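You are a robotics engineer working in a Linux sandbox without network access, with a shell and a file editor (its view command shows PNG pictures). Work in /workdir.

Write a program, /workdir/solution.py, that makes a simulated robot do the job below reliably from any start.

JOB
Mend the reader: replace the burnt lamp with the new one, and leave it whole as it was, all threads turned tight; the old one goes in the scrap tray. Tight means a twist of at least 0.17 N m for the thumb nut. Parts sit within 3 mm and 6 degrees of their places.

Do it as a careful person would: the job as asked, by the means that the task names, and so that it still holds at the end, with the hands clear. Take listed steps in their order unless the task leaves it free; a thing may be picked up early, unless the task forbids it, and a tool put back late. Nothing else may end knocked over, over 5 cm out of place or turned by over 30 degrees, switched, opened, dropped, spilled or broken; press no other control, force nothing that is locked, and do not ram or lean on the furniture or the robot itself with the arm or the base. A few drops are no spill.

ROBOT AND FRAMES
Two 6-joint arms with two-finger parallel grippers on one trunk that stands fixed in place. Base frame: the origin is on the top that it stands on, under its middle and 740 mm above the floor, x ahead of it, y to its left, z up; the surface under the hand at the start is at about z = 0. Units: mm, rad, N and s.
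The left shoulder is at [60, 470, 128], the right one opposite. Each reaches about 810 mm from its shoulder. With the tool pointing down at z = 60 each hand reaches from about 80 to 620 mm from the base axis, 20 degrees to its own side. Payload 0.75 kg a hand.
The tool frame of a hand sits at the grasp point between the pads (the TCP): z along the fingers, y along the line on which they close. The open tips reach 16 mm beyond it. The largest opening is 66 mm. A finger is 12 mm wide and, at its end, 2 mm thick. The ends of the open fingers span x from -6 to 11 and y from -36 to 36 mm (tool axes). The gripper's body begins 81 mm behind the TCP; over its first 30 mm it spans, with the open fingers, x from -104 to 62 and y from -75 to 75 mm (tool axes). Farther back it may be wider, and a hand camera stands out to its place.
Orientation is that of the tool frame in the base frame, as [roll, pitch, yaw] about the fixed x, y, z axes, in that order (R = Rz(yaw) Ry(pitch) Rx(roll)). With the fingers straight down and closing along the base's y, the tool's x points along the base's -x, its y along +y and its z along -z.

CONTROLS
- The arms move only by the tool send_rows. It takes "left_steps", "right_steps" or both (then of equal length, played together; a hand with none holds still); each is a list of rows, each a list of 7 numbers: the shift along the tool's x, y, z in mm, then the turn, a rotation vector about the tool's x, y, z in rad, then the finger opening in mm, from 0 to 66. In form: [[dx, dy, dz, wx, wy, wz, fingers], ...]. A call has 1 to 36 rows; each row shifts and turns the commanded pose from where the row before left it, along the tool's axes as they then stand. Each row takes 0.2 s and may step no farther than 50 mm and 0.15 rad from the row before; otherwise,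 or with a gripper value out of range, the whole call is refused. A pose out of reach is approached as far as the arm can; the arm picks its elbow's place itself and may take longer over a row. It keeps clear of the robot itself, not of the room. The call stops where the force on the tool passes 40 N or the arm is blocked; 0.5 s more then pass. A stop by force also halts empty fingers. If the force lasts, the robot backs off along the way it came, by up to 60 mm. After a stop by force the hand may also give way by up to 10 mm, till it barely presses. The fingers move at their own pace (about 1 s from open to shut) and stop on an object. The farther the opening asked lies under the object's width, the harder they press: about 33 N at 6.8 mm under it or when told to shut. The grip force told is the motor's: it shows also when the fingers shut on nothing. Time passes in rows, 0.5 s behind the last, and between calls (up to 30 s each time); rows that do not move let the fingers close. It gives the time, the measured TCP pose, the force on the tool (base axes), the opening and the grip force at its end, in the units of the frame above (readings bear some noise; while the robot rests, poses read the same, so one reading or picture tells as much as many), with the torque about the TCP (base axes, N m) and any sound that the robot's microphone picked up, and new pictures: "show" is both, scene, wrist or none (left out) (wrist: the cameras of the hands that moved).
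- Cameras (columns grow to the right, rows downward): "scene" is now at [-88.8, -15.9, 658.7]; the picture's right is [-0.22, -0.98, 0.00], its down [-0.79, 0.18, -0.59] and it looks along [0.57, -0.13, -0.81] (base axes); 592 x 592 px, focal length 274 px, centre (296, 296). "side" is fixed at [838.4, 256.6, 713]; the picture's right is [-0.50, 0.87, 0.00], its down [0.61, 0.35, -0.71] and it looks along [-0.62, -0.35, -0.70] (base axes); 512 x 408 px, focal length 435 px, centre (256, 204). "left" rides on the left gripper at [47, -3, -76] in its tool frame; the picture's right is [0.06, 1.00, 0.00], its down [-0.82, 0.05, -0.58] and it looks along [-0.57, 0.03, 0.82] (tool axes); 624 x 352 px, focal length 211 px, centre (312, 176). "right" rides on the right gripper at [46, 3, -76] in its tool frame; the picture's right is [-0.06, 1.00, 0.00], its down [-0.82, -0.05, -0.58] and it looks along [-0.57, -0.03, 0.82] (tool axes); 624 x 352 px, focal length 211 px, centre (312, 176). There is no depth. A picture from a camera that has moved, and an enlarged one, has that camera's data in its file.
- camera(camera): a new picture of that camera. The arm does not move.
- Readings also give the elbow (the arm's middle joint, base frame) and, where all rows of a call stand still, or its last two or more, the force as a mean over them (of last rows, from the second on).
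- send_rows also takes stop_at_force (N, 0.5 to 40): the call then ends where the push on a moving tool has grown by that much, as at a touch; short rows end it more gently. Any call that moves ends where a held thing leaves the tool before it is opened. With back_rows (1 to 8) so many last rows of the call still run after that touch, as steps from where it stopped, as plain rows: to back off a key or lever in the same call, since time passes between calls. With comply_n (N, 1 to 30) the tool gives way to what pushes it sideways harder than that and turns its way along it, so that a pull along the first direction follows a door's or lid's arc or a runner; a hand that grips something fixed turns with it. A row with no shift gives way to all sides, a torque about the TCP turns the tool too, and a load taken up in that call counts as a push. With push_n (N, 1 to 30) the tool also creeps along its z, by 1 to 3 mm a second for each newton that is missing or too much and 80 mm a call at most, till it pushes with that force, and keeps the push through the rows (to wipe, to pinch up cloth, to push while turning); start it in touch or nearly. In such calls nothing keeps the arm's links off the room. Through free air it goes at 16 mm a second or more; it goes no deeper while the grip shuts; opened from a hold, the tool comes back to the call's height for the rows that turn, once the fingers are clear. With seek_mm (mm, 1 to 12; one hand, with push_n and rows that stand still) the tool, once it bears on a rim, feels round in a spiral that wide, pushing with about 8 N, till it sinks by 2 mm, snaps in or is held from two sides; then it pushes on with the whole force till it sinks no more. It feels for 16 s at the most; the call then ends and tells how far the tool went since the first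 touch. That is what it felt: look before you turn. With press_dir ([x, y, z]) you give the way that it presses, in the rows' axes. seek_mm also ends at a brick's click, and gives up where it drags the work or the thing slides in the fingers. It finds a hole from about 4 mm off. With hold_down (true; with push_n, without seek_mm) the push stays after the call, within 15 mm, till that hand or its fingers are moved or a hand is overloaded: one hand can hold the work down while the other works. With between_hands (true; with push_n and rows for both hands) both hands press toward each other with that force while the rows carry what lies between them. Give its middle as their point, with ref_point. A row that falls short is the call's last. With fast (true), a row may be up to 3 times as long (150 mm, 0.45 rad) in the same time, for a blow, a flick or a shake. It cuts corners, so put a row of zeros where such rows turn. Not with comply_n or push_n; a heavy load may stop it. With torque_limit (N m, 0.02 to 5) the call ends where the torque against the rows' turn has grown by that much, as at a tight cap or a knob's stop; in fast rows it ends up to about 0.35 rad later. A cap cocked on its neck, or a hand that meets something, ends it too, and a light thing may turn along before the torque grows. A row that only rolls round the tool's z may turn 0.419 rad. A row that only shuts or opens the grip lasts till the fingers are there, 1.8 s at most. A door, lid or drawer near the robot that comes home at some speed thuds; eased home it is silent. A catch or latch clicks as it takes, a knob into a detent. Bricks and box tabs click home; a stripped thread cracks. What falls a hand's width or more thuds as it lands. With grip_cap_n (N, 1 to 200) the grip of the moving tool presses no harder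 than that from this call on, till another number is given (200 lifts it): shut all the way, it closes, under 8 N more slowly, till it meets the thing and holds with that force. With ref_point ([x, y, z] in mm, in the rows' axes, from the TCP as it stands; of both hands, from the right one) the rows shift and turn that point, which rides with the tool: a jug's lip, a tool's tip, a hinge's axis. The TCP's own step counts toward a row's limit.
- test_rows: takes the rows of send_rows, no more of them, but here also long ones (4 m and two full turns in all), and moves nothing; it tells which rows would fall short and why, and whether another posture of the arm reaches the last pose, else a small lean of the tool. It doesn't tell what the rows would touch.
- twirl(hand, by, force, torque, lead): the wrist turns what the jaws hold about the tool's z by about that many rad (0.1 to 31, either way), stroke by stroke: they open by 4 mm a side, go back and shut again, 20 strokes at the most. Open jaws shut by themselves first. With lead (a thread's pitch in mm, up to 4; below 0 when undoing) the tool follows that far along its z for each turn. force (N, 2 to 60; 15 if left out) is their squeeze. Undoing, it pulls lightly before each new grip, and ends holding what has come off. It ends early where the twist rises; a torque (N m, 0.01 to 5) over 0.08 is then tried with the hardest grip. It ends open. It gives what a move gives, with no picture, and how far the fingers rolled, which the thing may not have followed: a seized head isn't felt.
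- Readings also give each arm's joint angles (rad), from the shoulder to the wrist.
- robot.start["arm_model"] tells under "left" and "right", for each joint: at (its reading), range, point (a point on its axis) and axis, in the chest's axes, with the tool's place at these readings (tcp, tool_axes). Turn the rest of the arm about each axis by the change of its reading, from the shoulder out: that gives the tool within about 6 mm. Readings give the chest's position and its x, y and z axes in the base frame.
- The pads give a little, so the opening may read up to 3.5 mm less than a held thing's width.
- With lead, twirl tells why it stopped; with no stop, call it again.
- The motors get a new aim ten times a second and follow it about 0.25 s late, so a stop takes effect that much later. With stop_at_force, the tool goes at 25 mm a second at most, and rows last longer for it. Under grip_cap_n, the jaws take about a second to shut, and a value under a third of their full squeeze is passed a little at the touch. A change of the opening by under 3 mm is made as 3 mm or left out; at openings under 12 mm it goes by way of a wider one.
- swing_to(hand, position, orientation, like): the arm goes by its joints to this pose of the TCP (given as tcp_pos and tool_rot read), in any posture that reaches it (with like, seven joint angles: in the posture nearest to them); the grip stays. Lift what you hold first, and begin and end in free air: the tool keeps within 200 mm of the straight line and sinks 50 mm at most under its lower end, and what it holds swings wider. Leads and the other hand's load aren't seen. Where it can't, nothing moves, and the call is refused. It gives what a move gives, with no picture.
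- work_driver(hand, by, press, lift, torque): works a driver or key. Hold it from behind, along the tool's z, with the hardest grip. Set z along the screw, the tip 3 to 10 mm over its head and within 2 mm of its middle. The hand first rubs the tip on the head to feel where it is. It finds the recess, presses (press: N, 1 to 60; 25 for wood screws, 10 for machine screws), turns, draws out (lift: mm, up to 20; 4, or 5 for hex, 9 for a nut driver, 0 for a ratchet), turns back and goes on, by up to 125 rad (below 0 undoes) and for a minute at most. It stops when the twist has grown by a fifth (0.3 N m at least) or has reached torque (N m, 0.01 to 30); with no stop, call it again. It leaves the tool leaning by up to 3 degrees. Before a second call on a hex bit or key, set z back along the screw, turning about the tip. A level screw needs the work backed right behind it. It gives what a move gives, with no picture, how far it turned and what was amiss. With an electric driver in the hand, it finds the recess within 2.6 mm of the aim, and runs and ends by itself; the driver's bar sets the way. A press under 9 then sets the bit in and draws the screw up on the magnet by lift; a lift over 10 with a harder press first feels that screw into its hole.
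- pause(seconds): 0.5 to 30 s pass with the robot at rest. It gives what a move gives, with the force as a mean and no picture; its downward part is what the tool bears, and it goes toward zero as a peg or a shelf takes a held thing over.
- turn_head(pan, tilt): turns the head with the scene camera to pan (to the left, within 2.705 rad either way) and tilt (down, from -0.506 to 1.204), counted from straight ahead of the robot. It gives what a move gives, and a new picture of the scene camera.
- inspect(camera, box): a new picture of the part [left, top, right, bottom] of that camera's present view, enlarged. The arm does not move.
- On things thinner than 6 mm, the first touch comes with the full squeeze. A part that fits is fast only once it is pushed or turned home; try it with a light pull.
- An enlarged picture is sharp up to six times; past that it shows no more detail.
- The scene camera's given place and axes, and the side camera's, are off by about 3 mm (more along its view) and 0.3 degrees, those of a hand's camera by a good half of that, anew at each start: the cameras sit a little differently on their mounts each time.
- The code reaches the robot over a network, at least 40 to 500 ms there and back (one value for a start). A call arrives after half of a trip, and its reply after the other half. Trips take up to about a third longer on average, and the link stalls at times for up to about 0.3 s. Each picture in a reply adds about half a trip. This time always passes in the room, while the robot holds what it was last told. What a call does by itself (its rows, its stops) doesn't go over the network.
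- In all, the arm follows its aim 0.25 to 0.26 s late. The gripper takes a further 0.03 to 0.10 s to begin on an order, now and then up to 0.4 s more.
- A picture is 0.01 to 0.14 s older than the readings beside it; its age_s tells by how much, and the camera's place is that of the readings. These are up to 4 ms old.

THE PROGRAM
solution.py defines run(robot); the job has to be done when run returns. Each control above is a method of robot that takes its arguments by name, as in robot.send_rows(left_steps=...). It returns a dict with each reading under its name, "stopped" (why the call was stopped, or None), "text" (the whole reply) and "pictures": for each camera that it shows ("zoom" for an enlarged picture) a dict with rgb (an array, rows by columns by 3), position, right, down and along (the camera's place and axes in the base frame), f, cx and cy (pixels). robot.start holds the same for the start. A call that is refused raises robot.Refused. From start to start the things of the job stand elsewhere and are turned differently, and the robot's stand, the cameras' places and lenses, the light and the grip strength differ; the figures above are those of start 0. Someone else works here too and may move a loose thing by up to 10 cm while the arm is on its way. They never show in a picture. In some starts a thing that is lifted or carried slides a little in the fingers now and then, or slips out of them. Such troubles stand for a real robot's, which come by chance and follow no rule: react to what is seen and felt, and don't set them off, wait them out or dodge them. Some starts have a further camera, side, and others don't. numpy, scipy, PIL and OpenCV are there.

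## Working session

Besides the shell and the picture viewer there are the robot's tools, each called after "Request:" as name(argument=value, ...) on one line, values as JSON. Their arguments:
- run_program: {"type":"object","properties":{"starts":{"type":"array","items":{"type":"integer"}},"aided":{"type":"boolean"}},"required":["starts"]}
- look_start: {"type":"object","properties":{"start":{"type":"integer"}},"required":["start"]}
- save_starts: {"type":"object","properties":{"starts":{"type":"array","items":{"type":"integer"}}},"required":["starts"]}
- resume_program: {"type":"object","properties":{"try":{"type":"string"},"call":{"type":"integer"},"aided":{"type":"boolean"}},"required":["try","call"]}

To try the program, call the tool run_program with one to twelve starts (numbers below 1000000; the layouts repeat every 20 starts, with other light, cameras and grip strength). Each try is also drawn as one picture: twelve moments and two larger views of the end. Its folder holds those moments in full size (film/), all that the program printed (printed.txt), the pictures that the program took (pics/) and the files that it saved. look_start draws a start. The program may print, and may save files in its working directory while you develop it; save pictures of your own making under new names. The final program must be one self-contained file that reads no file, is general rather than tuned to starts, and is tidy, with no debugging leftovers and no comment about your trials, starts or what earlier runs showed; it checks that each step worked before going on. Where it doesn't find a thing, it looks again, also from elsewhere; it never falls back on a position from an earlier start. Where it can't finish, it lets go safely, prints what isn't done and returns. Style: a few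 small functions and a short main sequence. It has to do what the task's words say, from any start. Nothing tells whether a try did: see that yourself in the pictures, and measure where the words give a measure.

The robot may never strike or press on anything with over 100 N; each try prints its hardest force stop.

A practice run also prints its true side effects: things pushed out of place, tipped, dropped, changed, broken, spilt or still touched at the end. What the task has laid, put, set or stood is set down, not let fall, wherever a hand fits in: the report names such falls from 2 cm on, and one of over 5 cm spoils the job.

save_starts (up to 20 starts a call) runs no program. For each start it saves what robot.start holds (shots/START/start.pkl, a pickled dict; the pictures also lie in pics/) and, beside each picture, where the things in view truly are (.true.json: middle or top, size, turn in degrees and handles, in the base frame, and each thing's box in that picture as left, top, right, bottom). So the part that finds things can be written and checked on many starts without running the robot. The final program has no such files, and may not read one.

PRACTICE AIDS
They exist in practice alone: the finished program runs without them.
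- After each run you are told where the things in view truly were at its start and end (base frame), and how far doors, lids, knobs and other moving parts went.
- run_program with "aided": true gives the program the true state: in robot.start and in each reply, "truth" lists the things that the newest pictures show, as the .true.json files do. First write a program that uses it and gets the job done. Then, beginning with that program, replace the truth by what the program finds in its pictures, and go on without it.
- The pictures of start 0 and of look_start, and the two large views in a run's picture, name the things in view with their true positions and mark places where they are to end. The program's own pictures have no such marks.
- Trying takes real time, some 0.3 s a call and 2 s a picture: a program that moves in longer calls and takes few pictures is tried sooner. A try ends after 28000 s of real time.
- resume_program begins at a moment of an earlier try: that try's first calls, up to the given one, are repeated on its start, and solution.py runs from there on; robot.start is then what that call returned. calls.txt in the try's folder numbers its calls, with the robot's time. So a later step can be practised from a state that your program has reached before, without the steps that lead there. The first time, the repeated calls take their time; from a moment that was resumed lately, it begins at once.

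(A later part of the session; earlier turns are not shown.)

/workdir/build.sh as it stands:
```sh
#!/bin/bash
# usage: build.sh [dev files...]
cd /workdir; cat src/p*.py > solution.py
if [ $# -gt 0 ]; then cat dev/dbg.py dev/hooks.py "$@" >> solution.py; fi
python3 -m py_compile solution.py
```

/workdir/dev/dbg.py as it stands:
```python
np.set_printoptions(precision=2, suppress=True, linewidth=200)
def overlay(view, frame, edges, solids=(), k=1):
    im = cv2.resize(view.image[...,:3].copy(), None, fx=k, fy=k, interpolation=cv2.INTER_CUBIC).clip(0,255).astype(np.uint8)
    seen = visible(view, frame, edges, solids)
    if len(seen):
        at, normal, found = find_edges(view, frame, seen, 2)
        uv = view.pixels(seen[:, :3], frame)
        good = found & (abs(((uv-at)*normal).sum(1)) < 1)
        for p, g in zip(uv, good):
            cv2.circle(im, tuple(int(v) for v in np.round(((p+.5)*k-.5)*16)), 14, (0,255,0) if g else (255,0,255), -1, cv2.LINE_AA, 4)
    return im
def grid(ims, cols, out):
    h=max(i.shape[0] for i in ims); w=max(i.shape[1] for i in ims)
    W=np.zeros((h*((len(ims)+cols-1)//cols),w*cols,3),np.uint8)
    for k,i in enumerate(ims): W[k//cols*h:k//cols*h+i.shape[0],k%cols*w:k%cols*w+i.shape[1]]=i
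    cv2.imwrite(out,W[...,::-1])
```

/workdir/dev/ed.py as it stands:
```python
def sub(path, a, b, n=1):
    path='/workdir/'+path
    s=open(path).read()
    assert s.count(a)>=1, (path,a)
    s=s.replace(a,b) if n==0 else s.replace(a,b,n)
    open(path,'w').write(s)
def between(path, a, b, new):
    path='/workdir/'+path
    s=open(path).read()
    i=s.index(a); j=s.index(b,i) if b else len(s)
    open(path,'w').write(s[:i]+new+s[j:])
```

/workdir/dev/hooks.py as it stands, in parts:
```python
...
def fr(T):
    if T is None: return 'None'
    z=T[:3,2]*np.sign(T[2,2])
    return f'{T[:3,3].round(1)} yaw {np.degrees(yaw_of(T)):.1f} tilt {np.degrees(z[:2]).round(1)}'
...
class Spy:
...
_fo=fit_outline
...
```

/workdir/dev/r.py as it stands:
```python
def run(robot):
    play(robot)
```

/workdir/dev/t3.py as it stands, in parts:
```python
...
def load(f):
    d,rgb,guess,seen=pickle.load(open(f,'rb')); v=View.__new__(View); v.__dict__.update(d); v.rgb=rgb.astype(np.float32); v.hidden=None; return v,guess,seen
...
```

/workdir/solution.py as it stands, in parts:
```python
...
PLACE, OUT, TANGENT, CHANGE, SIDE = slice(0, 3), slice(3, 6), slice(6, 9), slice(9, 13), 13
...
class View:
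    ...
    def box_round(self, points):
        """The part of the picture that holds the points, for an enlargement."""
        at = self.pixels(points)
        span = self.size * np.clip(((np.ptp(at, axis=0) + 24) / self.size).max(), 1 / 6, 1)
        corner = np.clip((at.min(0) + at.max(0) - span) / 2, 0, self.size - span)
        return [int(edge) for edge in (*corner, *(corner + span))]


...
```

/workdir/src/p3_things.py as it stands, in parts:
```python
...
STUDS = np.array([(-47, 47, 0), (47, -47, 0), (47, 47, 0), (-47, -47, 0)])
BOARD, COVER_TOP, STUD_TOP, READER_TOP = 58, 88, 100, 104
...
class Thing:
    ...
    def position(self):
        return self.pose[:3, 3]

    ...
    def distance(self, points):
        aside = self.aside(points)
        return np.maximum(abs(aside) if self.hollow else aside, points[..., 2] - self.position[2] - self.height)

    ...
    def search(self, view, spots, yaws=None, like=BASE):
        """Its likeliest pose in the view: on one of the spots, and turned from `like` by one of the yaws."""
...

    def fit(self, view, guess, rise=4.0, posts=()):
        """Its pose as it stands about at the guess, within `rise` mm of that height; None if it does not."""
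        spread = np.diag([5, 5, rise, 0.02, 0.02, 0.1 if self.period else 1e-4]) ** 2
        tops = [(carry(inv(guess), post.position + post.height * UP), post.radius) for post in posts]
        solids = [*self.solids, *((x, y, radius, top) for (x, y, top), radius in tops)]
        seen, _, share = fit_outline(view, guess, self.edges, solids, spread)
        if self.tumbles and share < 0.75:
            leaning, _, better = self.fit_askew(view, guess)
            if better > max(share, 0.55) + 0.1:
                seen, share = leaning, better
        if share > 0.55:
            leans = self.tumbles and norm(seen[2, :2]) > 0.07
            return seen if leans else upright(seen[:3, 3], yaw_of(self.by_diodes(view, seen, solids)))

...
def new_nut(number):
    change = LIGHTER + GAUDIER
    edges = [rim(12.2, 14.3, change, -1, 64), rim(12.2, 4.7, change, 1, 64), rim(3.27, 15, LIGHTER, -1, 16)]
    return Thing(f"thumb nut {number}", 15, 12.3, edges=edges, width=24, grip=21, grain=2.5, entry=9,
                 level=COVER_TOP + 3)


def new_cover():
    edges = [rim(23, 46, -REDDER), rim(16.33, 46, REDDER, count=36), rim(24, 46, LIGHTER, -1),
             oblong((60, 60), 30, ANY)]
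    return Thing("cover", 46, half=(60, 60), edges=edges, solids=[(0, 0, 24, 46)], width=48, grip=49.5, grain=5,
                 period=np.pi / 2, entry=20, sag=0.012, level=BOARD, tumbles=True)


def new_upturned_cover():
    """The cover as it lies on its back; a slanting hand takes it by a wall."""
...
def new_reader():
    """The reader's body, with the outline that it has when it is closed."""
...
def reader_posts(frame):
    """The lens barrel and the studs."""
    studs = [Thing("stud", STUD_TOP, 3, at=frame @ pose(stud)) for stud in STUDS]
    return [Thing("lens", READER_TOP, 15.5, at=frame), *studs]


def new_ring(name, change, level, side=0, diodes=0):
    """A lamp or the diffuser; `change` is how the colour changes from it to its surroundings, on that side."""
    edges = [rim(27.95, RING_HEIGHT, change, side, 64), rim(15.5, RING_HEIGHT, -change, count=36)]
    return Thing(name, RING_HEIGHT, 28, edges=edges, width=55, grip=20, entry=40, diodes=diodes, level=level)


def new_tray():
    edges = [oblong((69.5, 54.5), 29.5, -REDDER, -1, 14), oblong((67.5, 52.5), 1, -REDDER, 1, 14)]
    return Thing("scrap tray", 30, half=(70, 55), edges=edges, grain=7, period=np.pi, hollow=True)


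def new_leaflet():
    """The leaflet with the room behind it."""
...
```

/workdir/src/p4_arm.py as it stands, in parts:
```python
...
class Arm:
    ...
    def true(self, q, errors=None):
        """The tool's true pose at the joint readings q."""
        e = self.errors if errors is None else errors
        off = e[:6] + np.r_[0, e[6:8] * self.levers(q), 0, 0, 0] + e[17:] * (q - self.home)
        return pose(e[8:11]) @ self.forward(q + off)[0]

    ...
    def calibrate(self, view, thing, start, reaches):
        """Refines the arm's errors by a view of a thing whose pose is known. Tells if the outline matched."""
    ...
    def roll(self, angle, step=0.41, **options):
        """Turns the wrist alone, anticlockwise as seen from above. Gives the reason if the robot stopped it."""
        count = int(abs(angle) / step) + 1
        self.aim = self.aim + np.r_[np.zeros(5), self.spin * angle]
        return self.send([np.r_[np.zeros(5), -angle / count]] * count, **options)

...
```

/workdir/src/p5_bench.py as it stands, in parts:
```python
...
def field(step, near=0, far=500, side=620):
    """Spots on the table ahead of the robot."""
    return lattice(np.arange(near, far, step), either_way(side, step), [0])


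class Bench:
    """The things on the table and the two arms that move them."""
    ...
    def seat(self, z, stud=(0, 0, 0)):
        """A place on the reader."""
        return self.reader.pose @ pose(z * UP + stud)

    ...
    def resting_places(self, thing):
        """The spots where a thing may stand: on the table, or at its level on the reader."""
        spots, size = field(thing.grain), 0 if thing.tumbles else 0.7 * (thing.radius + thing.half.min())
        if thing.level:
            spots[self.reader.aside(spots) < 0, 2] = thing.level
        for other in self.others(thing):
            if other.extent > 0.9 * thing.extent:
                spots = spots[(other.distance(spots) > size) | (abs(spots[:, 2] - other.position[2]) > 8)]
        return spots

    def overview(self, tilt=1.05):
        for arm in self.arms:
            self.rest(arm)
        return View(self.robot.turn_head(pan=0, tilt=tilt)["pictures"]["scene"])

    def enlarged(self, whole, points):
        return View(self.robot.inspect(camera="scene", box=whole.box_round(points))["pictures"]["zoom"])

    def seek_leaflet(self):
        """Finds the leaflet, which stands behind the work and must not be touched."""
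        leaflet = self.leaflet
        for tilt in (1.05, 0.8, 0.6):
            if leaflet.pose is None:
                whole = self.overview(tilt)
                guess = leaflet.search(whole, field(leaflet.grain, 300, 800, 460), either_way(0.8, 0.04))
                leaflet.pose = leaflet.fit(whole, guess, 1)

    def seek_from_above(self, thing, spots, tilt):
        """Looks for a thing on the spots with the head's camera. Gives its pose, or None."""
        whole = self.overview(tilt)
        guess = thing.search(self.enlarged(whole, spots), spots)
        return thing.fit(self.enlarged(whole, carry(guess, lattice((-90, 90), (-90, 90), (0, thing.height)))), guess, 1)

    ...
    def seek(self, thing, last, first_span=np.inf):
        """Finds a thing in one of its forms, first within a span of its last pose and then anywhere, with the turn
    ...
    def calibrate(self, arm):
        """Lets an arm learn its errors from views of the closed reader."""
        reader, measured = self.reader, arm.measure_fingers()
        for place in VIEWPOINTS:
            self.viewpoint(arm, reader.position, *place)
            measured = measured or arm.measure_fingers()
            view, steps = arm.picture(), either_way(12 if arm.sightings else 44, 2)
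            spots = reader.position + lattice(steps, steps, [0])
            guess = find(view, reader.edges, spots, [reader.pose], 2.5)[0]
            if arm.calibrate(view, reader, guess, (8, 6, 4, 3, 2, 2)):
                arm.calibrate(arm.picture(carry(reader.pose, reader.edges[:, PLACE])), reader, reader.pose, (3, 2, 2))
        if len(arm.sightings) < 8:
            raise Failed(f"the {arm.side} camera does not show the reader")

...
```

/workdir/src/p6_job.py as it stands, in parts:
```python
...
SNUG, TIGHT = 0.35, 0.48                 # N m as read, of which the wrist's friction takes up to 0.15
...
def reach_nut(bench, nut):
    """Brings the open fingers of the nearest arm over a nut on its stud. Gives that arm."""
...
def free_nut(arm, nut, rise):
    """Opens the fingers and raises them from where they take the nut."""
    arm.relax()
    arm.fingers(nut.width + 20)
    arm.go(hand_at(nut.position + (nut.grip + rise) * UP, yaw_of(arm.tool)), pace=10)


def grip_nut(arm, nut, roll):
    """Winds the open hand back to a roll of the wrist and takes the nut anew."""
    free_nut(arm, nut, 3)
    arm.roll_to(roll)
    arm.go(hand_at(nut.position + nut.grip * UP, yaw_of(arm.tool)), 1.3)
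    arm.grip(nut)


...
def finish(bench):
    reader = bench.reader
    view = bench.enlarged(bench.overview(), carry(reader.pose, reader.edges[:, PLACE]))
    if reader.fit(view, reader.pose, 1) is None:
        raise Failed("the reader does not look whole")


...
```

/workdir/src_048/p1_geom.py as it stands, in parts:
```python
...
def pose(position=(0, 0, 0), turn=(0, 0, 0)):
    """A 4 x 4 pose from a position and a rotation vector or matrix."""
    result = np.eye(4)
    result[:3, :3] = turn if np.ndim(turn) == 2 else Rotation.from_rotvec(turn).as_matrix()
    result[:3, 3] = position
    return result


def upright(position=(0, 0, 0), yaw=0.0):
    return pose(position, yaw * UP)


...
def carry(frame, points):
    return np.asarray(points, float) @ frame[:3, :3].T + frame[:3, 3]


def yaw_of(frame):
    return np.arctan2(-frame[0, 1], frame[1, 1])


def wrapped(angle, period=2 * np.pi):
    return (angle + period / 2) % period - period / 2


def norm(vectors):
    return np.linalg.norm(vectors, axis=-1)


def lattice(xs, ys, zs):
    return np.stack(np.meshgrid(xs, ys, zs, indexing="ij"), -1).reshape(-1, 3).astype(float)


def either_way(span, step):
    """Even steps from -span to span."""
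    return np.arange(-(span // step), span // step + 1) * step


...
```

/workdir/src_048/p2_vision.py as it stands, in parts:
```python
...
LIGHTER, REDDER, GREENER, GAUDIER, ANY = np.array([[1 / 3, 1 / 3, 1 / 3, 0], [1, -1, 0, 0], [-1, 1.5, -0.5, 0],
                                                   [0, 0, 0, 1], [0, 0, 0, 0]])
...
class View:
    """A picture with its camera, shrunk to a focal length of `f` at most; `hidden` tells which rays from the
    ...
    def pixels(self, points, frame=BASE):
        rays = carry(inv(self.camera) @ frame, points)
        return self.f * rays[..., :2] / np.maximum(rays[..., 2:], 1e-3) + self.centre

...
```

View /workdir/runs/048_start87/film.png

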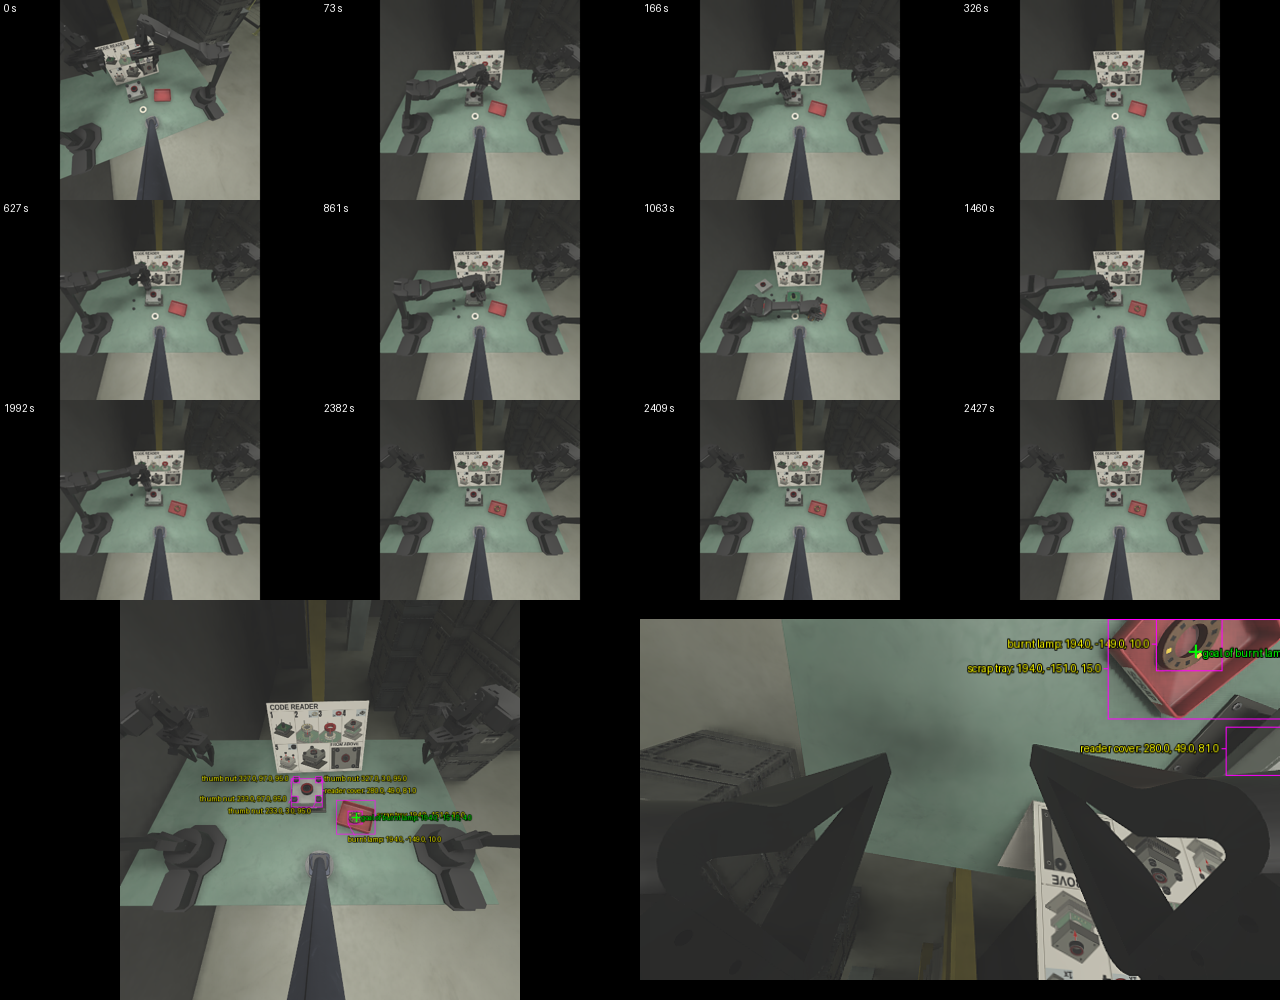

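```bash
cd /workdir && head -40 runs/048_start87/calls.txt | tr '\n' ';'; echo; tail -30 runs/048_start87/calls.txt | tr '\n' ';'; echo; ls runs/048_start87/pics | sort -n | tr '\n' ' ' | cut -c1-3000; cat dev/off.py
```

```text
1 3.2 s send_rows;2 5.6 s send_rows;3 9.5 s send_rows;4 11.7 s send_rows;5 13.4 s turn_head;6 17.0 s turn_head;7 20.4 s turn_head;8 21.1 s inspect;9 28.8 s inspect;10 29.4 s inspect;11 33.7 s send_rows;12 35.9 s send_rows;13 36.3 s camera;14 37.3 s inspect;15 42.5 s send_rows;16 44.6 s send_rows;17 45.1 s camera;18 45.9 s inspect;19 54.0 s send_rows;20 54.4 s camera;21 55.2 s inspect;22 62.4 s send_rows;23 64.3 s send_rows;24 64.7 s camera;25 65.6 s inspect;26 67.9 s send_rows;27 73.5 s send_rows;28 73.9 s camera;29 77.9 s send_rows;30 78.3 s camera;31 79.2 s inspect;32 80.2 s inspect;33 82.8 s send_rows;34 86.5 s send_rows;35 90.9 s send_rows;36 93.1 s send_rows;37 93.5 s camera;38 94.4 s inspect;39 99.5 s send_rows;40 101.7 s send_rows;
1076 2382.4 s inspect;1077 2384.6 s send_rows;1078 2386.3 s send_rows;1079 2388.3 s send_rows;1080 2389.6 s send_rows;1081 2391.0 s turn_head;1082 2391.7 s inspect;1083 2393.8 s send_rows;1084 2395.2 s send_rows;1085 2397.1 s send_rows;1086 2398.5 s send_rows;1087 2399.9 s turn_head;1088 2400.6 s inspect;1089 2402.7 s send_rows;1090 2404.1 s send_rows;1091 2406.0 s send_rows;1092 2407.4 s send_rows;1093 2408.8 s turn_head;1094 2409.4 s inspect;1095 2411.6 s send_rows;1096 2413.0 s send_rows;1097 2414.9 s send_rows;1098 2416.3 s send_rows;1099 2417.7 s turn_head;1100 2418.3 s inspect;1101 2420.5 s send_rows;1102 2421.8 s send_rows;1103 2423.8 s send_rows;1104 2425.1 s send_rows;1105 2426.6 s turn_head;
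000_left.json 000_left.png 000_right.json 000_right.png 000_scene.json 000_scene.png 000_side.json 000_side.png 007_scene.json 007_scene.png 008_scene.json 008_scene.png 009_scene.json 009_scene.png 010_zoom.json 010_zoom.png 011_zoom.json 011_zoom.png 013_zoom.json 013_zoom.png 017_left.json 017_left.png 018_zoom.json 018_zoom.png 022_left.json 022_left.png 023_zoom.json 023_zoom.png 026_left.json 026_left.png 027_zoom.json 027_zoom.png 031_left.json 031_left.png 032_zoom.json 032_zoom.png 037_left.json 037_left.png 039_left.json 039_left.png 040_zoom.json 040_zoom.png 042_zoom.json 042_zoom.png 049_right.json 049_right.png 050_zoom.json 050_zoom.png 054_right.json 054_right.png 055_zoom.json 055_zoom.png 058_right.json 058_right.png 059_zoom.json 059_zoom.png 063_right.json 063_right.png 064_zoom.json 064_zoom.png 068_right.json 068_right.png 069_zoom.json 069_zoom.png 073_right.json 073_right.png 074_zoom.json 074_zoom.png 078_scene.json 078_scene.png 079_zoom.json 079_zoom.png 080_zoom.json 080_zoom.png 081_scene.json 081_scene.png 082_zoom.json 082_zoom.png 083_zoom.json 083_zoom.png 177_zoom.json 177_zoom.png 270_zoom.json 270_zoom.png 355_zoom.json 355_zoom.png 440_zoom.json 440_zoom.png 445_zoom.json 445_zoom.png 447_zoom.json 447_zoom.png 467_zoom.json 467_zoom.png 472_zoom.json 472_zoom.png 475_zoom.json 475_zoom.png 495_zoom.json 495_zoom.png 499_zoom.json 499_zoom.png 501_zoom.json 501_zoom.png 523_zoom.json 523_zoom.png 530_zoom.json 530_zoom.png 534_zoom.json 534_zoom.png 540_zoom.json 540_zoom.png 559_zoom.json 559_zoom.png 561_zoom.json 561_zoom.png 567_zoom.json 567_zoom.png 571_zoom.json 571_zoom.png 578_zoom.json 578_zoom.png 605_zoom.json 605_zoom.png 610_zoom.json 610_zoom.png 612_zoom.json 612_zoom.png 619_zoom.json 619_zoom.png 649_zoom.json 649_zoom.png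 653_zoom.json 653_zoom.png 655_zoom.json 655_zoom.png 663_zoom.json 663_zoom.png 685_zoom.json 685_zoom.png 689_zoom.json 689_zoom.png 692_zoom.json 692_zoom.png 699_zoom.json 699_zoom.png 785_zoom.json 785_zoom.png 787_zoom.json 787_zoom.png 794_zoom.json 794_zoom.png 886_zoom.json 886_zoom.png 889_zoom.json 889_zoom.png 897_zoom.json 897_zoom.png 980_zoom.json 980_zoom.png 982_zoom.json 982_zoom.png 989_zoom.json 989_zoom.png 1143_scene.json 1143_scene.png 1144_zoom.json 1144_zoom.png 1149_scene.json 1149_scene.png 1150_zoom.json 1150_zoom.png 1155_scene.json 1155_scene.png 1156_zoom.json 1156_zoom.png 1161_scene.json 1161_scene.png 1162_zoom.json 1162_zoom.png 1167_scene.json 1167_scene.png 1168_zoom.json 1168_zoom.png 1173_scene.json 1173_scene.png 
# offline harness: from off import *; b = state('runs/033_start22', 7)
import pickle, os, sys
_cwd=os.getcwd(); os.chdir('/tmp')
exec(open('/workdir/solution.py').read())
os.chdir(_cwd)
class Fake:
    _n=1
    def __init__(s,start): s.start=pickle.load(open(f'/workdir/shots/{start%20}/start.pkl','rb'))
    class Refused(Exception): pass
def state(run,k):
    global ROBOT
    ROBOT=Fake(int(run.split('start')[1]))
    qs=None
    b,_=U(open(f'/workdir/{run}/state_{k}.pkl','rb')).load()
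    g=globals(); A=g['Arm']; g['Arm']=lambda robot,side:[a for a in b.arms if a.side==side][0]
    fresh=Bench(ROBOT); g['Arm']=A
    for t in b.things:
        for f in fresh.things:
            if f.name==t.name: t.__dict__.update({k:v for k,v in f.__dict__.items() if k not in('pose','lost_at')})
    return b
```

```bash
cd /workdir && ./build.sh dev/r.py && cat > dev/t13.py <<'E'
from off import *
import off,json
from PIL import Image
def pic(f):
    j=json.load(open(f[:-4]+'.json')); d=dict(j); d['rgb']=np.array(Image.open(f).convert('RGB')); return d
R='runs/048_start87/pics/'
t=new_reader(); ims=[]
v=View(pic(R+'010_zoom.png')); spots=field(5); g=t.search(v,spots); print('search',fr(g),v.f,v.size)
ims.append(overlay(v,g,t.edges,t.solids,k=624/v.size[0]))
for n in ('011','1144'):
    v=View(pic(R+n+'_zoom.png'))
    for guess in (g,pose((277,50,0))):
        r=off._fo(v,guess,t.edges,t.solids,np.diag([5,5,1,.02,.02,.1])**2); print(n,v.f,v.size,fr(r[0]),r[2])
    ims.append(overlay(v,r[0],t.edges,t.solids,k=624/v.size[0]))
l=new_leaflet()
for n in ('007','008','009'):
    v=View(pic(R+n+'_scene.png')); g=l.search(v,field(l.grain,300,800,460),either_way(.8,.04)); r=off._fo(v,g,l.edges,(),np.diag([5,5,1,.02,.02,.1])**2); print(n,fr(g),fr(r[0]),r[2])
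ims.append(overlay(v,r[0],l.edges,(),k=624/v.size[0]))
h=min(i.shape[0] for i in ims)
cv2.imwrite('/tmp/m.png',np.vstack([np.hstack([i[:h] for i in ims[:2]]),np.hstack([i[:h] for i in ims[2:]])])[...,::-1])
E
PYTHONPATH=dev:$PYTHONPATH python3 dev/t13.py; ./build.sh
```

```text
search [275.   51.7   0. ] yaw -0.0 tilt [0. 0.] 277.9 [592 592]
011 1487.7 [592 592] [274.5  50.2  -2.4] yaw -0.4 tilt [1.1 0.9] 0.6815068493150684
011 1487.7 [592 592] [274.6  50.2  -2.5] yaw -0.4 tilt [1.1 0.9] 0.6883561643835616
1144 1487.7 [592 592] [273.9  49.9  -1.4] yaw 0.4 tilt [1.3 0.6] 0.5365853658536586
1144 1487.7 [592 592] [273.9  49.8  -1.3] yaw 0.4 tilt [1.2 0.7] 0.5435540069686411
007 [536.   4.   0.] yaw 2.3 tilt [0. 0.] [536.5   3.9  -0.5] yaw 2.7 tilt [-0.4 -0.3] 0.5333333333333333
008 [540.   4.   0.] yaw 1.9 tilt [0. 0.] [539.9   4.1  -0.7] yaw 2.6 tilt [-0.4 -0.3] 0.7
009 [536.   4.   0.] yaw 2.3 tilt [0. 0.] [536.5   4.1  -0.5] yaw 2.6 tilt [-0.3 -0.2] 0.5666666666666667
```

View /tmp/m.png

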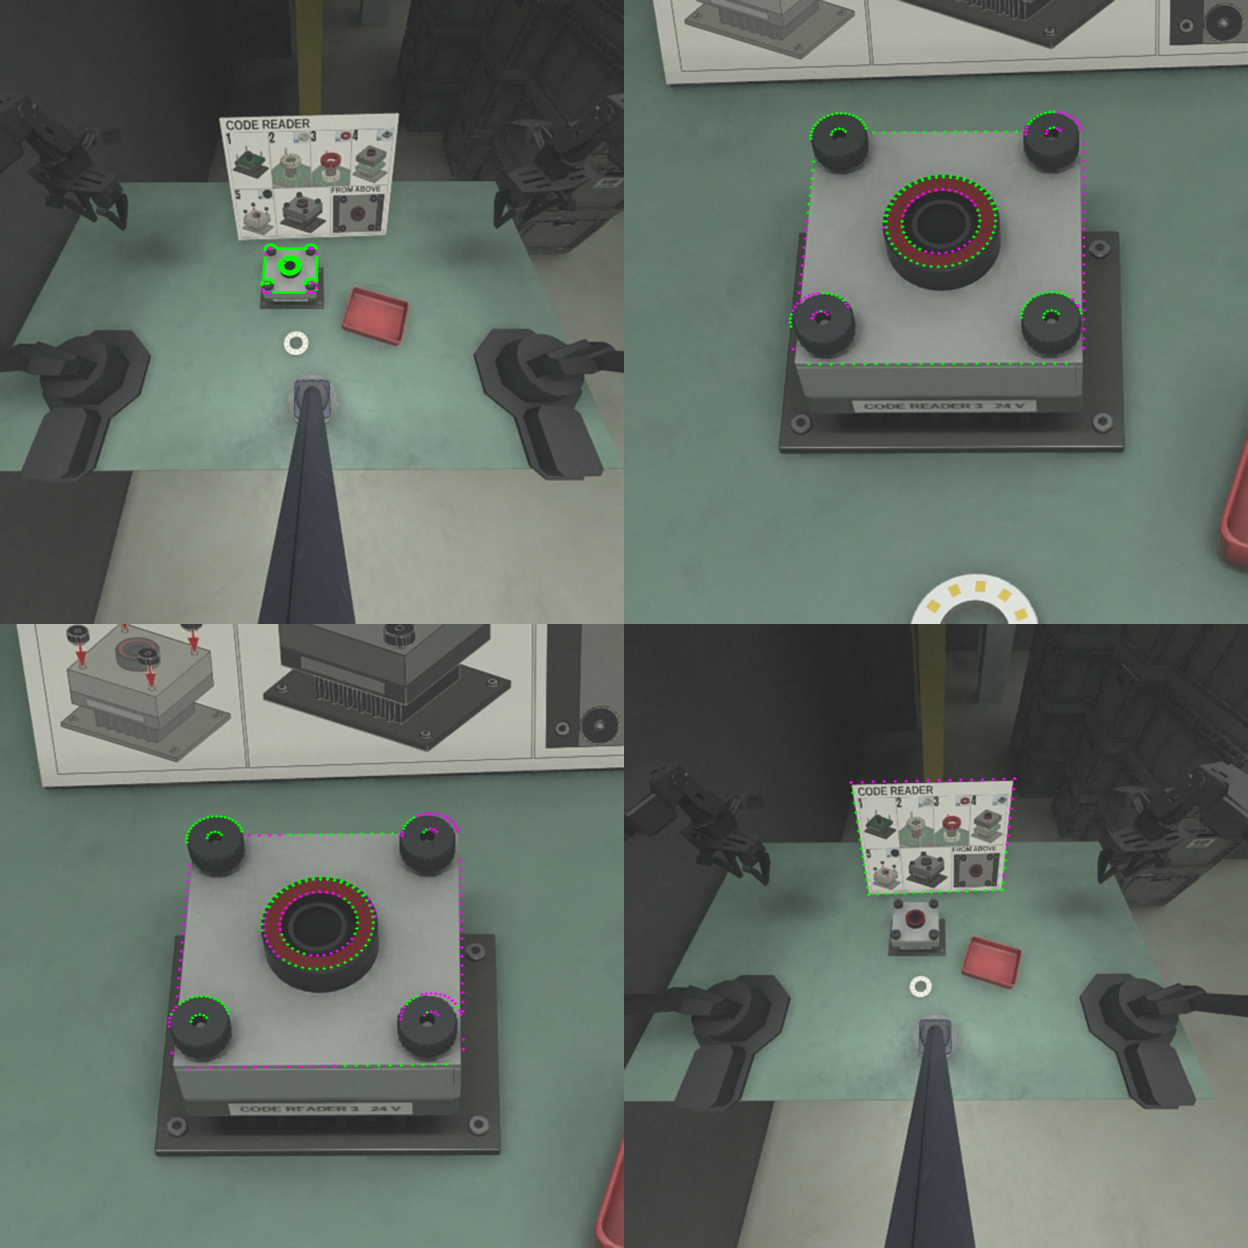

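```bash
cd /workdir && cat > dev/probe.py <<'E'
def run(robot):
    global ROBOT
    robot.start.setdefault('arm_model',None)
    ROBOT=robot=Spy(robot)
    S=pickle.load(open('/workdir/shots/0/start.pkl','rb'))
    print([k for k in robot.start if k not in('text',)], robot.start['arm_model'] is not None)
    st0=dict(robot.start); st0['pictures']={s:robot.camera(camera=s)['pictures'][s] for s in ('left','right')}
    robot.start=st0
    b=Bench(robot)
    b.seek_leaflet(); b.seek(b.reader,pose(field(10).mean(0))); b.reader.pose[2,3]=0
    b.posts=reader_posts(b.reader.pose); b.cover.pose=b.seat(BOARD)
    for nut,stud in zip(b.nuts,STUDS): nut.pose=b.seat(COVER_TOP,stud)
    b.calibrate(b.arms[0])
    for nut in b.nuts:
        arm=reach_nut(b,nut); grip_nut(arm,nut,1); T=[]; q=arm.q[5]
        while len(T)<16 and sorted(T+[0,0])[-2]<TIGHT:
            arm.roll(-0.05); T.append(arm.twist)
        print(nut.position.round(),T,'wrist turned %.1f deg'%np.degrees(arm.q[5]-q))
        free_nut(arm,nut,20)
    b.overview()
E
./build.sh dev/probe.py; tail -1 runs/048_start91/calls.txt
```

```text
1149 2525.7 s inspect
```

Request:
resume_program(try="048_start80", call=1184, aided=true)

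```text
start 80: the program ran to its end; ended at 2647 s after 114 calls; force stops 0; side effects: none; picture: runs/049_start80/film.png
truly, at the start (base frame, mm): new lamp middle [137.0, -154.0, 6.0], turned 14.0 degrees; reader cover middle [330.0, 100.0, 81.0], turned -90.0 degrees; thumb nut middle [283.0, 147.0, 95.0], turned -90.0 degrees; thumb nut middle [377.0, 147.0, 95.0], turned -90.0 degrees; thumb nut middle [283.0, 53.0, 95.0], turned -90.0 degrees; thumb nut middle [377.0, 53.0, 95.0], turned -90.0 degrees; scrap top [420.0, -160.0, 4.0], turned -90.0 degrees; scrap tray middle [420.0, -160.0, 15.0], turned -90.0 degrees; leaflet middle [599.0, 60.0, 133.0], turned -92.0 degrees
truly, at the end (base frame, mm): new lamp middle [331.0, 100.0, 64.0], turned 0.0 degrees; reader cover middle [331.0, 99.0, 81.0], turned -90.0 degrees; thumb nut middle [283.0, 147.0, 95.0], turned -172.0 degrees; thumb nut middle [377.0, 147.0, 95.0], turned 68.0 degrees; thumb nut middle [283.0, 53.0, 95.0], turned -163.0 degrees; thumb nut middle [377.0, 53.0, 95.0], turned -148.0 degrees; burnt lamp middle [421.0, -162.0, 10.0], turned -150.0 degrees; scrap top [420.0, -160.0, 4.0], turned -90.0 degrees; scrap tray middle [420.0, -160.0, 15.0], turned -90.0 degrees
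['stopped', 't', 'left_tcp_pos', 'left_tool_rot', 'left_force', 'left_ft_torque', 'left_grip_width', 'left_gripper_force', 'left_joint angles', 'left_elbow', 'right_tcp_pos', 'right_tool_rot', 'right_force', 'right_ft_torque', 'right_grip_width', 'right_gripper_force', 'right_joint angles', 'right_elbow', 'chest position', 'chest axes', 'head pan, tilt', '5.98 times; it has an f, cx and cy of its own', 'truth', 'pictures', 'arm_model'] True
[284. 141.  88.] [0.37, 0.29, 0.29, 0.42, 0.54, 0.55] wrist turned -16.0 deg
[378.  46.  88.] [0.4, 0.37, 0.34, 0.35, 0.27, 0.37, 0.45, 0.59, 0.64] wrist turned -24.6 deg
[378. 140.  88.] [0.48, 0.47, 0.43, 0.38, 0.32, 0.34, 0.39, 0.51] wrist turned -21.8 deg
[284.  47.  88.] [0.51, 0.53] wrist turned -4.5 deg
```

Request:
resume_program(try="048_start91", call=1149, aided=true)

```text
start 91: the program ran to its end; ended at 2785 s after 144 calls; force stops 0; side effects: none; picture: runs/050_start91/film.png
truly, at the start (base frame, mm): new lamp middle [205.0, 0.0, 6.0], turned 173.0 degrees; reader cover middle [330.0, 50.0, 81.0], turned -90.0 degrees; thumb nut middle [283.0, 97.0, 95.0], turned -90.0 degrees; thumb nut middle [377.0, 97.0, 95.0], turned -90.0 degrees; thumb nut middle [283.0, 3.0, 95.0], turned -90.0 degrees; thumb nut middle [377.0, 3.0, 95.0], turned -90.0 degrees; scrap top [285.0, -161.0, 4.0], turned -19.0 degrees; scrap tray middle [285.0, -161.0, 15.0], turned -19.0 degrees; leaflet middle [583.0, 177.0, 133.0], turned -90.0 degrees
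truly, at the end (base frame, mm): new lamp middle [330.0, 50.0, 64.0], turned 30.0 degrees; reader cover middle [330.0, 50.0, 81.0], turned -90.0 degrees; thumb nut middle [283.0, 97.0, 95.0], turned -160.0 degrees; thumb nut middle [377.0, 97.0, 95.0], turned -145.0 degrees; thumb nut middle [283.0, 3.0, 95.0], turned -107.0 degrees; thumb nut middle [377.0, 3.0, 95.0], turned -170.0 degrees; burnt lamp middle [284.0, -159.0, 10.0], turned -104.0 degrees; scrap top [285.0, -161.0, 4.0], turned -19.0 degrees; scrap tray middle [285.0, -161.0, 15.0], turned -19.0 degrees; leaflet middle [583.0, 177.0, 133.0], turned -90.0 degrees
['stopped', 't', 'left_tcp_pos', 'left_tool_rot', 'left_force', 'left_ft_torque', 'left_grip_width', 'left_gripper_force', 'left_joint angles', 'left_elbow', 'right_tcp_pos', 'right_tool_rot', 'right_force', 'right_ft_torque', 'right_grip_width', 'right_gripper_force', 'right_joint angles', 'right_elbow', 'chest position', 'chest axes', 'head pan, tilt', '5.98 times; it has an f, cx and cy of its own', 'truth', 'pictures', 'arm_model'] True
[290.  94.  88.] [0.47, 0.46, 0.39, 0.39, 0.3, 0.23, 0.29, 0.48, 0.55] wrist turned -24.5 deg
[384.  -0.  88.] [0.06, 0.16, 0.22, 0.25, 0.19, 0.09, 0.14, 0.17, 0.14, 0.22, 0.38, 0.12, 0.1, 0.2, 0.22, 0.28] wrist turned 45.0 deg
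[384.  94.  88.] [0.35, 0.35, 0.29, 0.27, 0.37, 0.43, 0.56, 0.62] wrist turned -21.7 deg
[290.  -0.  88.] [0.37, 0.17, 0.17, 0.22, 0.32, 0.34, 0.23, 0.01, 0.08, 0.15, 0.09, 0.08, 0.11, 0.09, 0.08, 0.15] wrist turned 45.0 deg
```

```bash
cd /workdir && sed -i 's/    b.calibrate(b.arms\[0\])/    for a in b.arms: b.calibrate(a)/; s/print(nut.position.round(),T/print(arm.side,nut.position.round(),T/; /print(\[k for k in robot.start/d' dev/probe.py && ./build.sh dev/probe.py
```

```text
(no output)
```

Request:
resume_program(try="048_start91", call=1149, aided=true)

```text
start 91: the program ran to its end; ended at 2832 s after 151 calls; force stops 0; side effects: none; picture: runs/051_start91/film.png
truly, at the start (base frame, mm): new lamp middle [205.0, 0.0, 6.0], turned 173.0 degrees; reader cover middle [330.0, 50.0, 81.0], turned -90.0 degrees; thumb nut middle [283.0, 97.0, 95.0], turned -90.0 degrees; thumb nut middle [377.0, 97.0, 95.0], turned -90.0 degrees; thumb nut middle [283.0, 3.0, 95.0], turned -90.0 degrees; thumb nut middle [377.0, 3.0, 95.0], turned -90.0 degrees; scrap top [285.0, -161.0, 4.0], turned -19.0 degrees; scrap tray middle [285.0, -161.0, 15.0], turned -19.0 degrees; leaflet middle [583.0, 177.0, 133.0], turned -90.0 degrees
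truly, at the end (base frame, mm): reader cover middle [330.0, 50.0, 81.0], turned -90.0 degrees; thumb nut middle [283.0, 97.0, 95.0], turned -161.0 degrees; thumb nut middle [377.0, 97.0, 95.0], turned -143.0 degrees; thumb nut middle [283.0, 3.0, 95.0], turned -110.0 degrees; thumb nut middle [377.0, 3.0, 95.0], turned -171.0 degrees; burnt lamp middle [284.0, -159.0, 10.0], turned -104.0 degrees; scrap top [285.0, -161.0, 4.0], turned -19.0 degrees; scrap tray middle [285.0, -161.0, 15.0], turned -19.0 degrees; leaflet middle [583.0, 177.0, 133.0], turned -90.0 degrees
left [290.  94.  88.] [0.44, 0.43, 0.41, 0.33, 0.28, 0.22, 0.35, 0.43, 0.59, 0.57] wrist turned -27.3 deg
right [384.  -0.  88.] [0.51, 0.57] wrist turned 4.4 deg
left [384.  94.  88.] [0.38, 0.32, 0.24, 0.28, 0.36, 0.49, 0.53] wrist turned -18.8 deg
right [290.  -0.  88.] [0.29, 0.36, 0.47, 0.6, 0.61] wrist turned 13.1 deg
```

```bash
cd /workdir && ./build.sh dev/r.py && cat > dev/t14.py <<'E'
from off import *
import off,json,glob,re
from PIL import Image
def pic(f):
    j=json.load(open(f[:-4]+'.json')); d=dict(j); d['rgb']=np.array(Image.open(f).convert('RGB')); return d
T={'reader':new_reader(),'tray':new_tray(),'lamp':new_ring("new lamp", -LIGHTER, BOARD, side=-1, diodes=12)}
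leaf=new_leaflet()
res={}
for run in sorted(glob.glob('runs/048_*')+glob.glob('runs/038_*')+glob.glob('runs/036_*')):
    n=int(run.split('start')[1])
    tr={t['name']:t for t in (lambda j: j if isinstance(j,list) else j['things'])(json.load(open(glob.glob(f'shots/{n%20}/pics/*scene.true.json')[0])))}
    P={'reader':tr['reader cover'],'tray':tr['scrap tray'],'lamp':tr['new lamp']}
    files=sorted(glob.glob(run+'/pics/*_zoom.png'),key=lambda f:int(re.search(r'(\d+)_zoom',f)[1]))
    files=[f for f in files if (lambda j:j['position'][2]>500 and j['f']>600)(json.load(open(f[:-4]+'.json')))]
    for name,f in list(zip(('reader','tray','lamp'),files[:3]))+[('reader',files[-1])]:
        p=pic(f); t=T[name]; c=np.array(P[name]['centre'])*[1,1,0]
        for cap in (np.inf,1000,750):
            v=View(p,f=cap); st=either_way(15,t.grain); g=t.search(v,c+lattice(st,st,[0]))
            for rise in (1,4):
                r=off._fo(v,g,t.edges,t.solids,np.diag([5,5,rise,.02,.02,.1 if t.period else 1e-4])**2)
                res.setdefault((name+('_end' if f==files[-1] else ''),cap,rise),[]).append((r[2],norm((r[0][:3,3]-c)[:2]),abs(r[0][2,3]),abs(np.degrees(wrapped(yaw_of(r[0])-np.radians(P[name]['yaw']),np.pi/2)))))
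    f=sorted(glob.glob(run+'/pics/0*_scene.png'))[1]; v=View(pic(f)); g=leaf.search(v,field(12,300,800,460),either_way(.8,.04))
    for rise in (1,4):
        r=off._fo(v,g,leaf.edges,(),np.diag([5,5,rise,.02,.02,.1])**2); res.setdefault(('leaf',0,rise),[]).append((r[2],norm((carry(r[0],[-100+133*np.tan(np.pi/6),0,133])-tr['leaflet']['centre'])[:2]),abs(r[0][2,3]),0))
for k in sorted(res):
    a=np.array(res[k]); print(k,'share low',np.sort(a[:,0])[:4].round(2),'med %.2f'%np.median(a[:,0]),'xy err med %.1f max %.1f'%(np.median(a[:,1]),a[:,1].max()),'z max %.1f'%a[:,2].max(),'yaw max %.2f'%a[:,3].max())
E
PYTHONPATH=dev:$PYTHONPATH python3 dev/t14.py; ./build.sh
```

```text
('lamp', 750, 1) share low [0.17 0.17 1.   1.  ] med 1.00 xy err med 4.3 max 7.7 z max 0.3 yaw max 42.00
('lamp', 750, 4) share low [0.17 0.2  1.   1.  ] med 1.00 xy err med 4.0 max 7.6 z max 4.0 yaw max 42.00
('lamp', 1000, 1) share low [0.14 0.16 0.97 1.  ] med 1.00 xy err med 4.3 max 7.6 z max 0.4 yaw max 42.00
('lamp', 1000, 4) share low [0.14 0.17 1.   1.  ] med 1.00 xy err med 4.0 max 7.7 z max 5.5 yaw max 42.00
('lamp', inf, 1) share low [0.14 0.22 0.88 0.97] med 1.00 xy err med 4.3 max 7.5 z max 0.6 yaw max 42.00
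('lamp', inf, 4) share low [0.16 0.2  0.97 1.  ] med 1.00 xy err med 3.9 max 7.7 z max 6.6 yaw max 42.00
('leaf', 0, 1) share low [0.53 0.55 0.67 0.68] med 0.98 xy err med 20.5 max 32.4 z max 1.0 yaw max 0.00
('leaf', 0, 4) share low [0.87 0.92 0.92 0.93] med 1.00 xy err med 21.4 max 27.1 z max 7.9 yaw max 0.00
('reader', 750, 1) share low [0.87 0.88 0.91 0.91] med 0.94 xy err med 4.6 max 9.5 z max 2.1 yaw max 0.35
('reader', 750, 4) share low [0.9  0.9  0.92 0.92] med 0.94 xy err med 4.0 max 7.6 z max 9.2 yaw max 0.34
('reader', 1000, 1) share low [0.82 0.85 0.86 0.9 ] med 0.94 xy err med 4.4 max 9.0 z max 2.6 yaw max 0.40
('reader', 1000, 4) share low [0.9  0.9  0.9  0.91] med 0.94 xy err med 4.0 max 8.1 z max 9.9 yaw max 0.36
('reader', inf, 1) share low [0.69 0.7  0.79 0.85] med 0.90 xy err med 4.2 max 8.1 z max 3.5 yaw max 0.39
('reader', inf, 4) share low [0.86 0.88 0.89 0.89] med 0.92 xy err med 4.0 max 8.1 z max 10.2 yaw max 0.38
('reader_end', 750, 1) share low [0.18 0.79 0.8  0.82] med 0.89 xy err med 4.7 max 12.1 z max 1.9 yaw max 16.49
('reader_end', 750, 4) share low [0.17 0.81 0.83 0.84] med 0.90 xy err med 4.0 max 13.2 z max 8.4 yaw max 16.93
('reader_end', 1000, 1) share low [0.16 0.69 0.75 0.75] med 0.85 xy err med 5.0 max 12.5 z max 2.6 yaw max 15.66
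('reader_end', 1000, 4) share low [0.15 0.74 0.75 0.75] med 0.84 xy err med 3.9 max 12.6 z max 9.4 yaw max 15.58
('reader_end', inf, 1) share low [0.16 0.54 0.56 0.59] med 0.69 xy err med 5.0 max 12.1 z max 3.3 yaw max 16.36
('reader_end', inf, 4) share low [0.16 0.63 0.65 0.66] med 0.72 xy err med 4.1 max 13.8 z max 9.7 yaw max 16.62
('tray', 750, 1) share low [0.61 0.66 0.75 0.75] med 0.85 xy err med 4.9 max 8.9 z max 0.8 yaw max 0.88
('tray', 750, 4) share low [0.66 0.79 0.79 0.79] med 0.94 xy err med 4.3 max 8.7 z max 6.0 yaw max 0.82
('tray', 1000, 1) share low [0.64 0.64 0.66 0.68] med 0.80 xy err med 5.1 max 9.0 z max 0.7 yaw max 0.90
('tray', 1000, 4) share low [0.64 0.66 0.75 0.77] med 0.91 xy err med 4.6 max 8.4 z max 6.6 yaw max 0.88
('tray', inf, 1) share low [0.55 0.59 0.59 0.59] med 0.77 xy err med 5.4 max 9.1 z max 1.0 yaw max 0.93
('tray', inf, 4) share low [0.59 0.62 0.64 0.66] med 0.90 xy err med 4.6 max 8.4 z max 7.5 yaw max 0.89
```

```bash
cd /workdir && PYTHONPATH=dev:$PYTHONPATH python3 - <<'E'
from ed import sub, between
T,A,B,J='src/p3_things.py','src/p4_arm.py','src/p5_bench.py','src/p6_job.py'
sub(T,'''    def fit(self, view, guess, rise=4.0, posts=()):
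        """Its pose as it stands about at the guess, within `rise` mm of that height; None if it does not."""
        spread = np.diag([5, 5, rise, 0.02''','''    def fit(self, view, guess, posts=()):
        """Its pose as it stands about at the guess, partly hidden by the posts; None if it does not."""
        spread = np.diag([5, 5, 4, 0.02''')
sub(B,'leaflet.fit(whole, guess, 1)','leaflet.fit(whole, guess)')
sub(B,'''        return thing.fit(self.enlarged(whole, carry(guess, lattice((-90, 90), (-90, 90), (0, thing.height)))), guess, 1)''','''        return thing.fit(self.enlarged(whole, carry(guess, lattice((-90, 90), (-90, 90), (0, thing.height)))), guess)''')
sub(B,'''box=whole.box_round(points))["pictures"]["zoom"])

    def seek_leaflet''','''box=whole.box_round(points))["pictures"]["zoom"], f=750)

    def seek_leaflet''')
sub(B,'other.position[2]) > 8)]','other.position[2]) > 10)]')
sub(J,'reader.fit(view, reader.pose, 1)','reader.fit(view, reader.pose)')
E
./build.sh; grep -n "\.fit(" solution.py; awk '{ if (length($0)>120) print FILENAME":"FNR": "$0 }' solution.py
```

```text
853:                leaflet.pose = leaflet.fit(whole, guess)
859:        return thing.fit(self.enlarged(whole, carry(guess, lattice((-90, 90), (-90, 90), (0, thing.height)))), guess)
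868:                seen = thing.fit(arm.picture(carry(guess, thing.underside())), guess)
895:            seen = thing.fit(view, guess, posts=self.posts[:1] + load)
1237:    if reader.fit(view, reader.pose) is None:
```

```bash
cd /workdir && ./build.sh dev/r.py && cat > dev/t15.py <<'E'
from off import *
import off,json,glob,re
from PIL import Image
def pic(f):
    j=json.load(open(f[:-4]+'.json')); d=dict(j); d['rgb']=np.array(Image.open(f).convert('RGB')); return d
T={'nut':new_nut(1),'burnt':new_ring("b", ANY, BOARD),'diff':new_ring("d", -REDDER, BOARD),'cover':new_cover(),'up':new_upturned_cover()}
res={}
for run in sorted(glob.glob('runs/048_*')):
    n=int(run.split('start')[1])
    tr={t['name']:t for t in (lambda j: j if isinstance(j,list) else j['things'])(json.load(open(glob.glob(f'shots/{n%20}/pics/*scene.true.json')[0])))}
    O=[]
    for t,k in ((new_reader(),'reader cover'),(new_tray(),'scrap tray'),(new_ring('n',ANY,0),'new lamp')):
        t.pose=upright(np.array(tr[k]['centre'])*[1,1,0],np.radians(tr[k]['yaw'])); O.append(t)
    files=sorted(glob.glob(run+'/pics/*_zoom.png'),key=lambda f:int(re.search(r'(\d+)_zoom',f)[1]))
    files=[f for f in files if (lambda j:j['position'][2]>500 and j['f']>600)(json.load(open(f[:-4]+'.json')))]
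    for f in files[:3]:
        p=pic(f)
        for name,t in T.items():
            spots=field(t.grain); size=0 if t.tumbles else .7*t.radius
            for o in O:
                if o.extent>.9*t.extent: spots=spots[o.distance(spots)>size]
            for cap in (np.inf,750):
                v=View(p,f=cap); px=v.pixels(spots)/v.size; s=spots[((px>.15)&(px<.85)).all(1)]
                if not len(s): continue
                g=t.search(v,s)
                r=off._fo(v,g,t.edges,t.solids,np.diag([5,5,4 if cap<1e4 else 1,.02,.02,.1 if t.period else 1e-4])**2)
                res.setdefault((name,cap),[]).append(r[2])
for k in sorted(res): print(k,np.sort(res[k])[-6:].round(2))
E
PYTHONPATH=dev:$PYTHONPATH python3 dev/t15.py; ./build.sh
```

```text
('burnt', 750) [0.44 0.52 0.56 0.6  0.66 0.69]
('burnt', inf) [0.43 0.48 0.48 0.5  0.51 0.53]
('cover', 750) [0.33 0.33 0.35 0.36 0.39 0.42]
('cover', inf) [0.26 0.26 0.3  0.33 0.33 0.39]
('diff', 750) [0.23 0.23 0.24 0.29 0.63 0.64]
('diff', inf) [0.17 0.17 0.17 0.21 0.26 0.39]
('nut', 750) [0.46 0.48 0.48 0.5  0.51 0.73]
('nut', inf) [0.33 0.34 0.38 0.39 0.39 0.58]
('up', 750) [0.21 0.21 0.22 0.22 0.22 0.24]
('up', inf) [0.19 0.19 0.19 0.19 0.21 0.22]
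```

```bash
cd /workdir && PYTHONPATH=dev:$PYTHONPATH python3 - <<'E'
from ed import sub, between
T,A,B,J='src/p3_things.py','src/p4_arm.py','src/p5_bench.py','src/p6_job.py'
between(B,'    def enlarged(self','    def seek_leaflet','''    def enlarged(self, whole, points, thing):
        """The part of the head's view that holds the points, no finer than suits the thing's size."""
        picture = self.robot.inspect(camera="scene", box=whole.box_round(points))["pictures"]["zoom"]
        return View(picture, f=65000 / thing.extent)

''')
sub(B,'''        guess = thing.search(self.enlarged(whole, spots), spots)
        return thing.fit(self.enlarged(whole, carry(guess, lattice((-90, 90), (-90, 90), (0, thing.height)))), guess)''',
'''        guess = thing.search(self.enlarged(whole, spots, thing), spots)
        around = carry(guess, lattice((-90, 90), (-90, 90), (0, thing.height)))
        return thing.fit(self.enlarged(whole, around, thing), guess)''')
sub(J,'reader.edges[:, PLACE]))\n    if reader.fit','reader.edges[:, PLACE]), reader)\n    if reader.fit')
sub('dev/t15.py','4 if cap<1e4 else 1','4')
sub('dev/t15.py','(np.inf,750)','(65000/t.extent,)')
E
./build.sh dev/r.py; PYTHONPATH=dev:$PYTHONPATH python3 dev/t15.py; ./build.sh; grep -n "enlarged(" solution.py
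```

```text
('burnt', np.float64(2321.4285714285716)) [0.44 0.45 0.46 0.48 0.5  0.53]
('cover', np.float64(766.0323462854265)) [0.32 0.34 0.34 0.38 0.39 0.42]
('diff', np.float64(2321.4285714285716)) [0.15 0.16 0.16 0.24 0.28 0.49]
('nut', np.float64(5284.552845528455)) [0.33 0.33 0.33 0.41 0.43 0.61]
('up', np.float64(766.0323462854265)) [0.19 0.2  0.21 0.22 0.23 0.23]
843:    def enlarged(self, whole, points, thing):
860:        guess = thing.search(self.enlarged(whole, spots, thing), spots)
862:        return thing.fit(self.enlarged(whole, around, thing), guess)
1239:    view = bench.enlarged(bench.overview(), carry(reader.pose, reader.edges[:, PLACE]), reader)
```

```bash
cd /workdir && ./build.sh && cp -r src src_052 && cp solution.py best_052.py && md5sum solution.py
```

```text
28c5cf3da89334c14779ceafeb450c3d  solution.py
```

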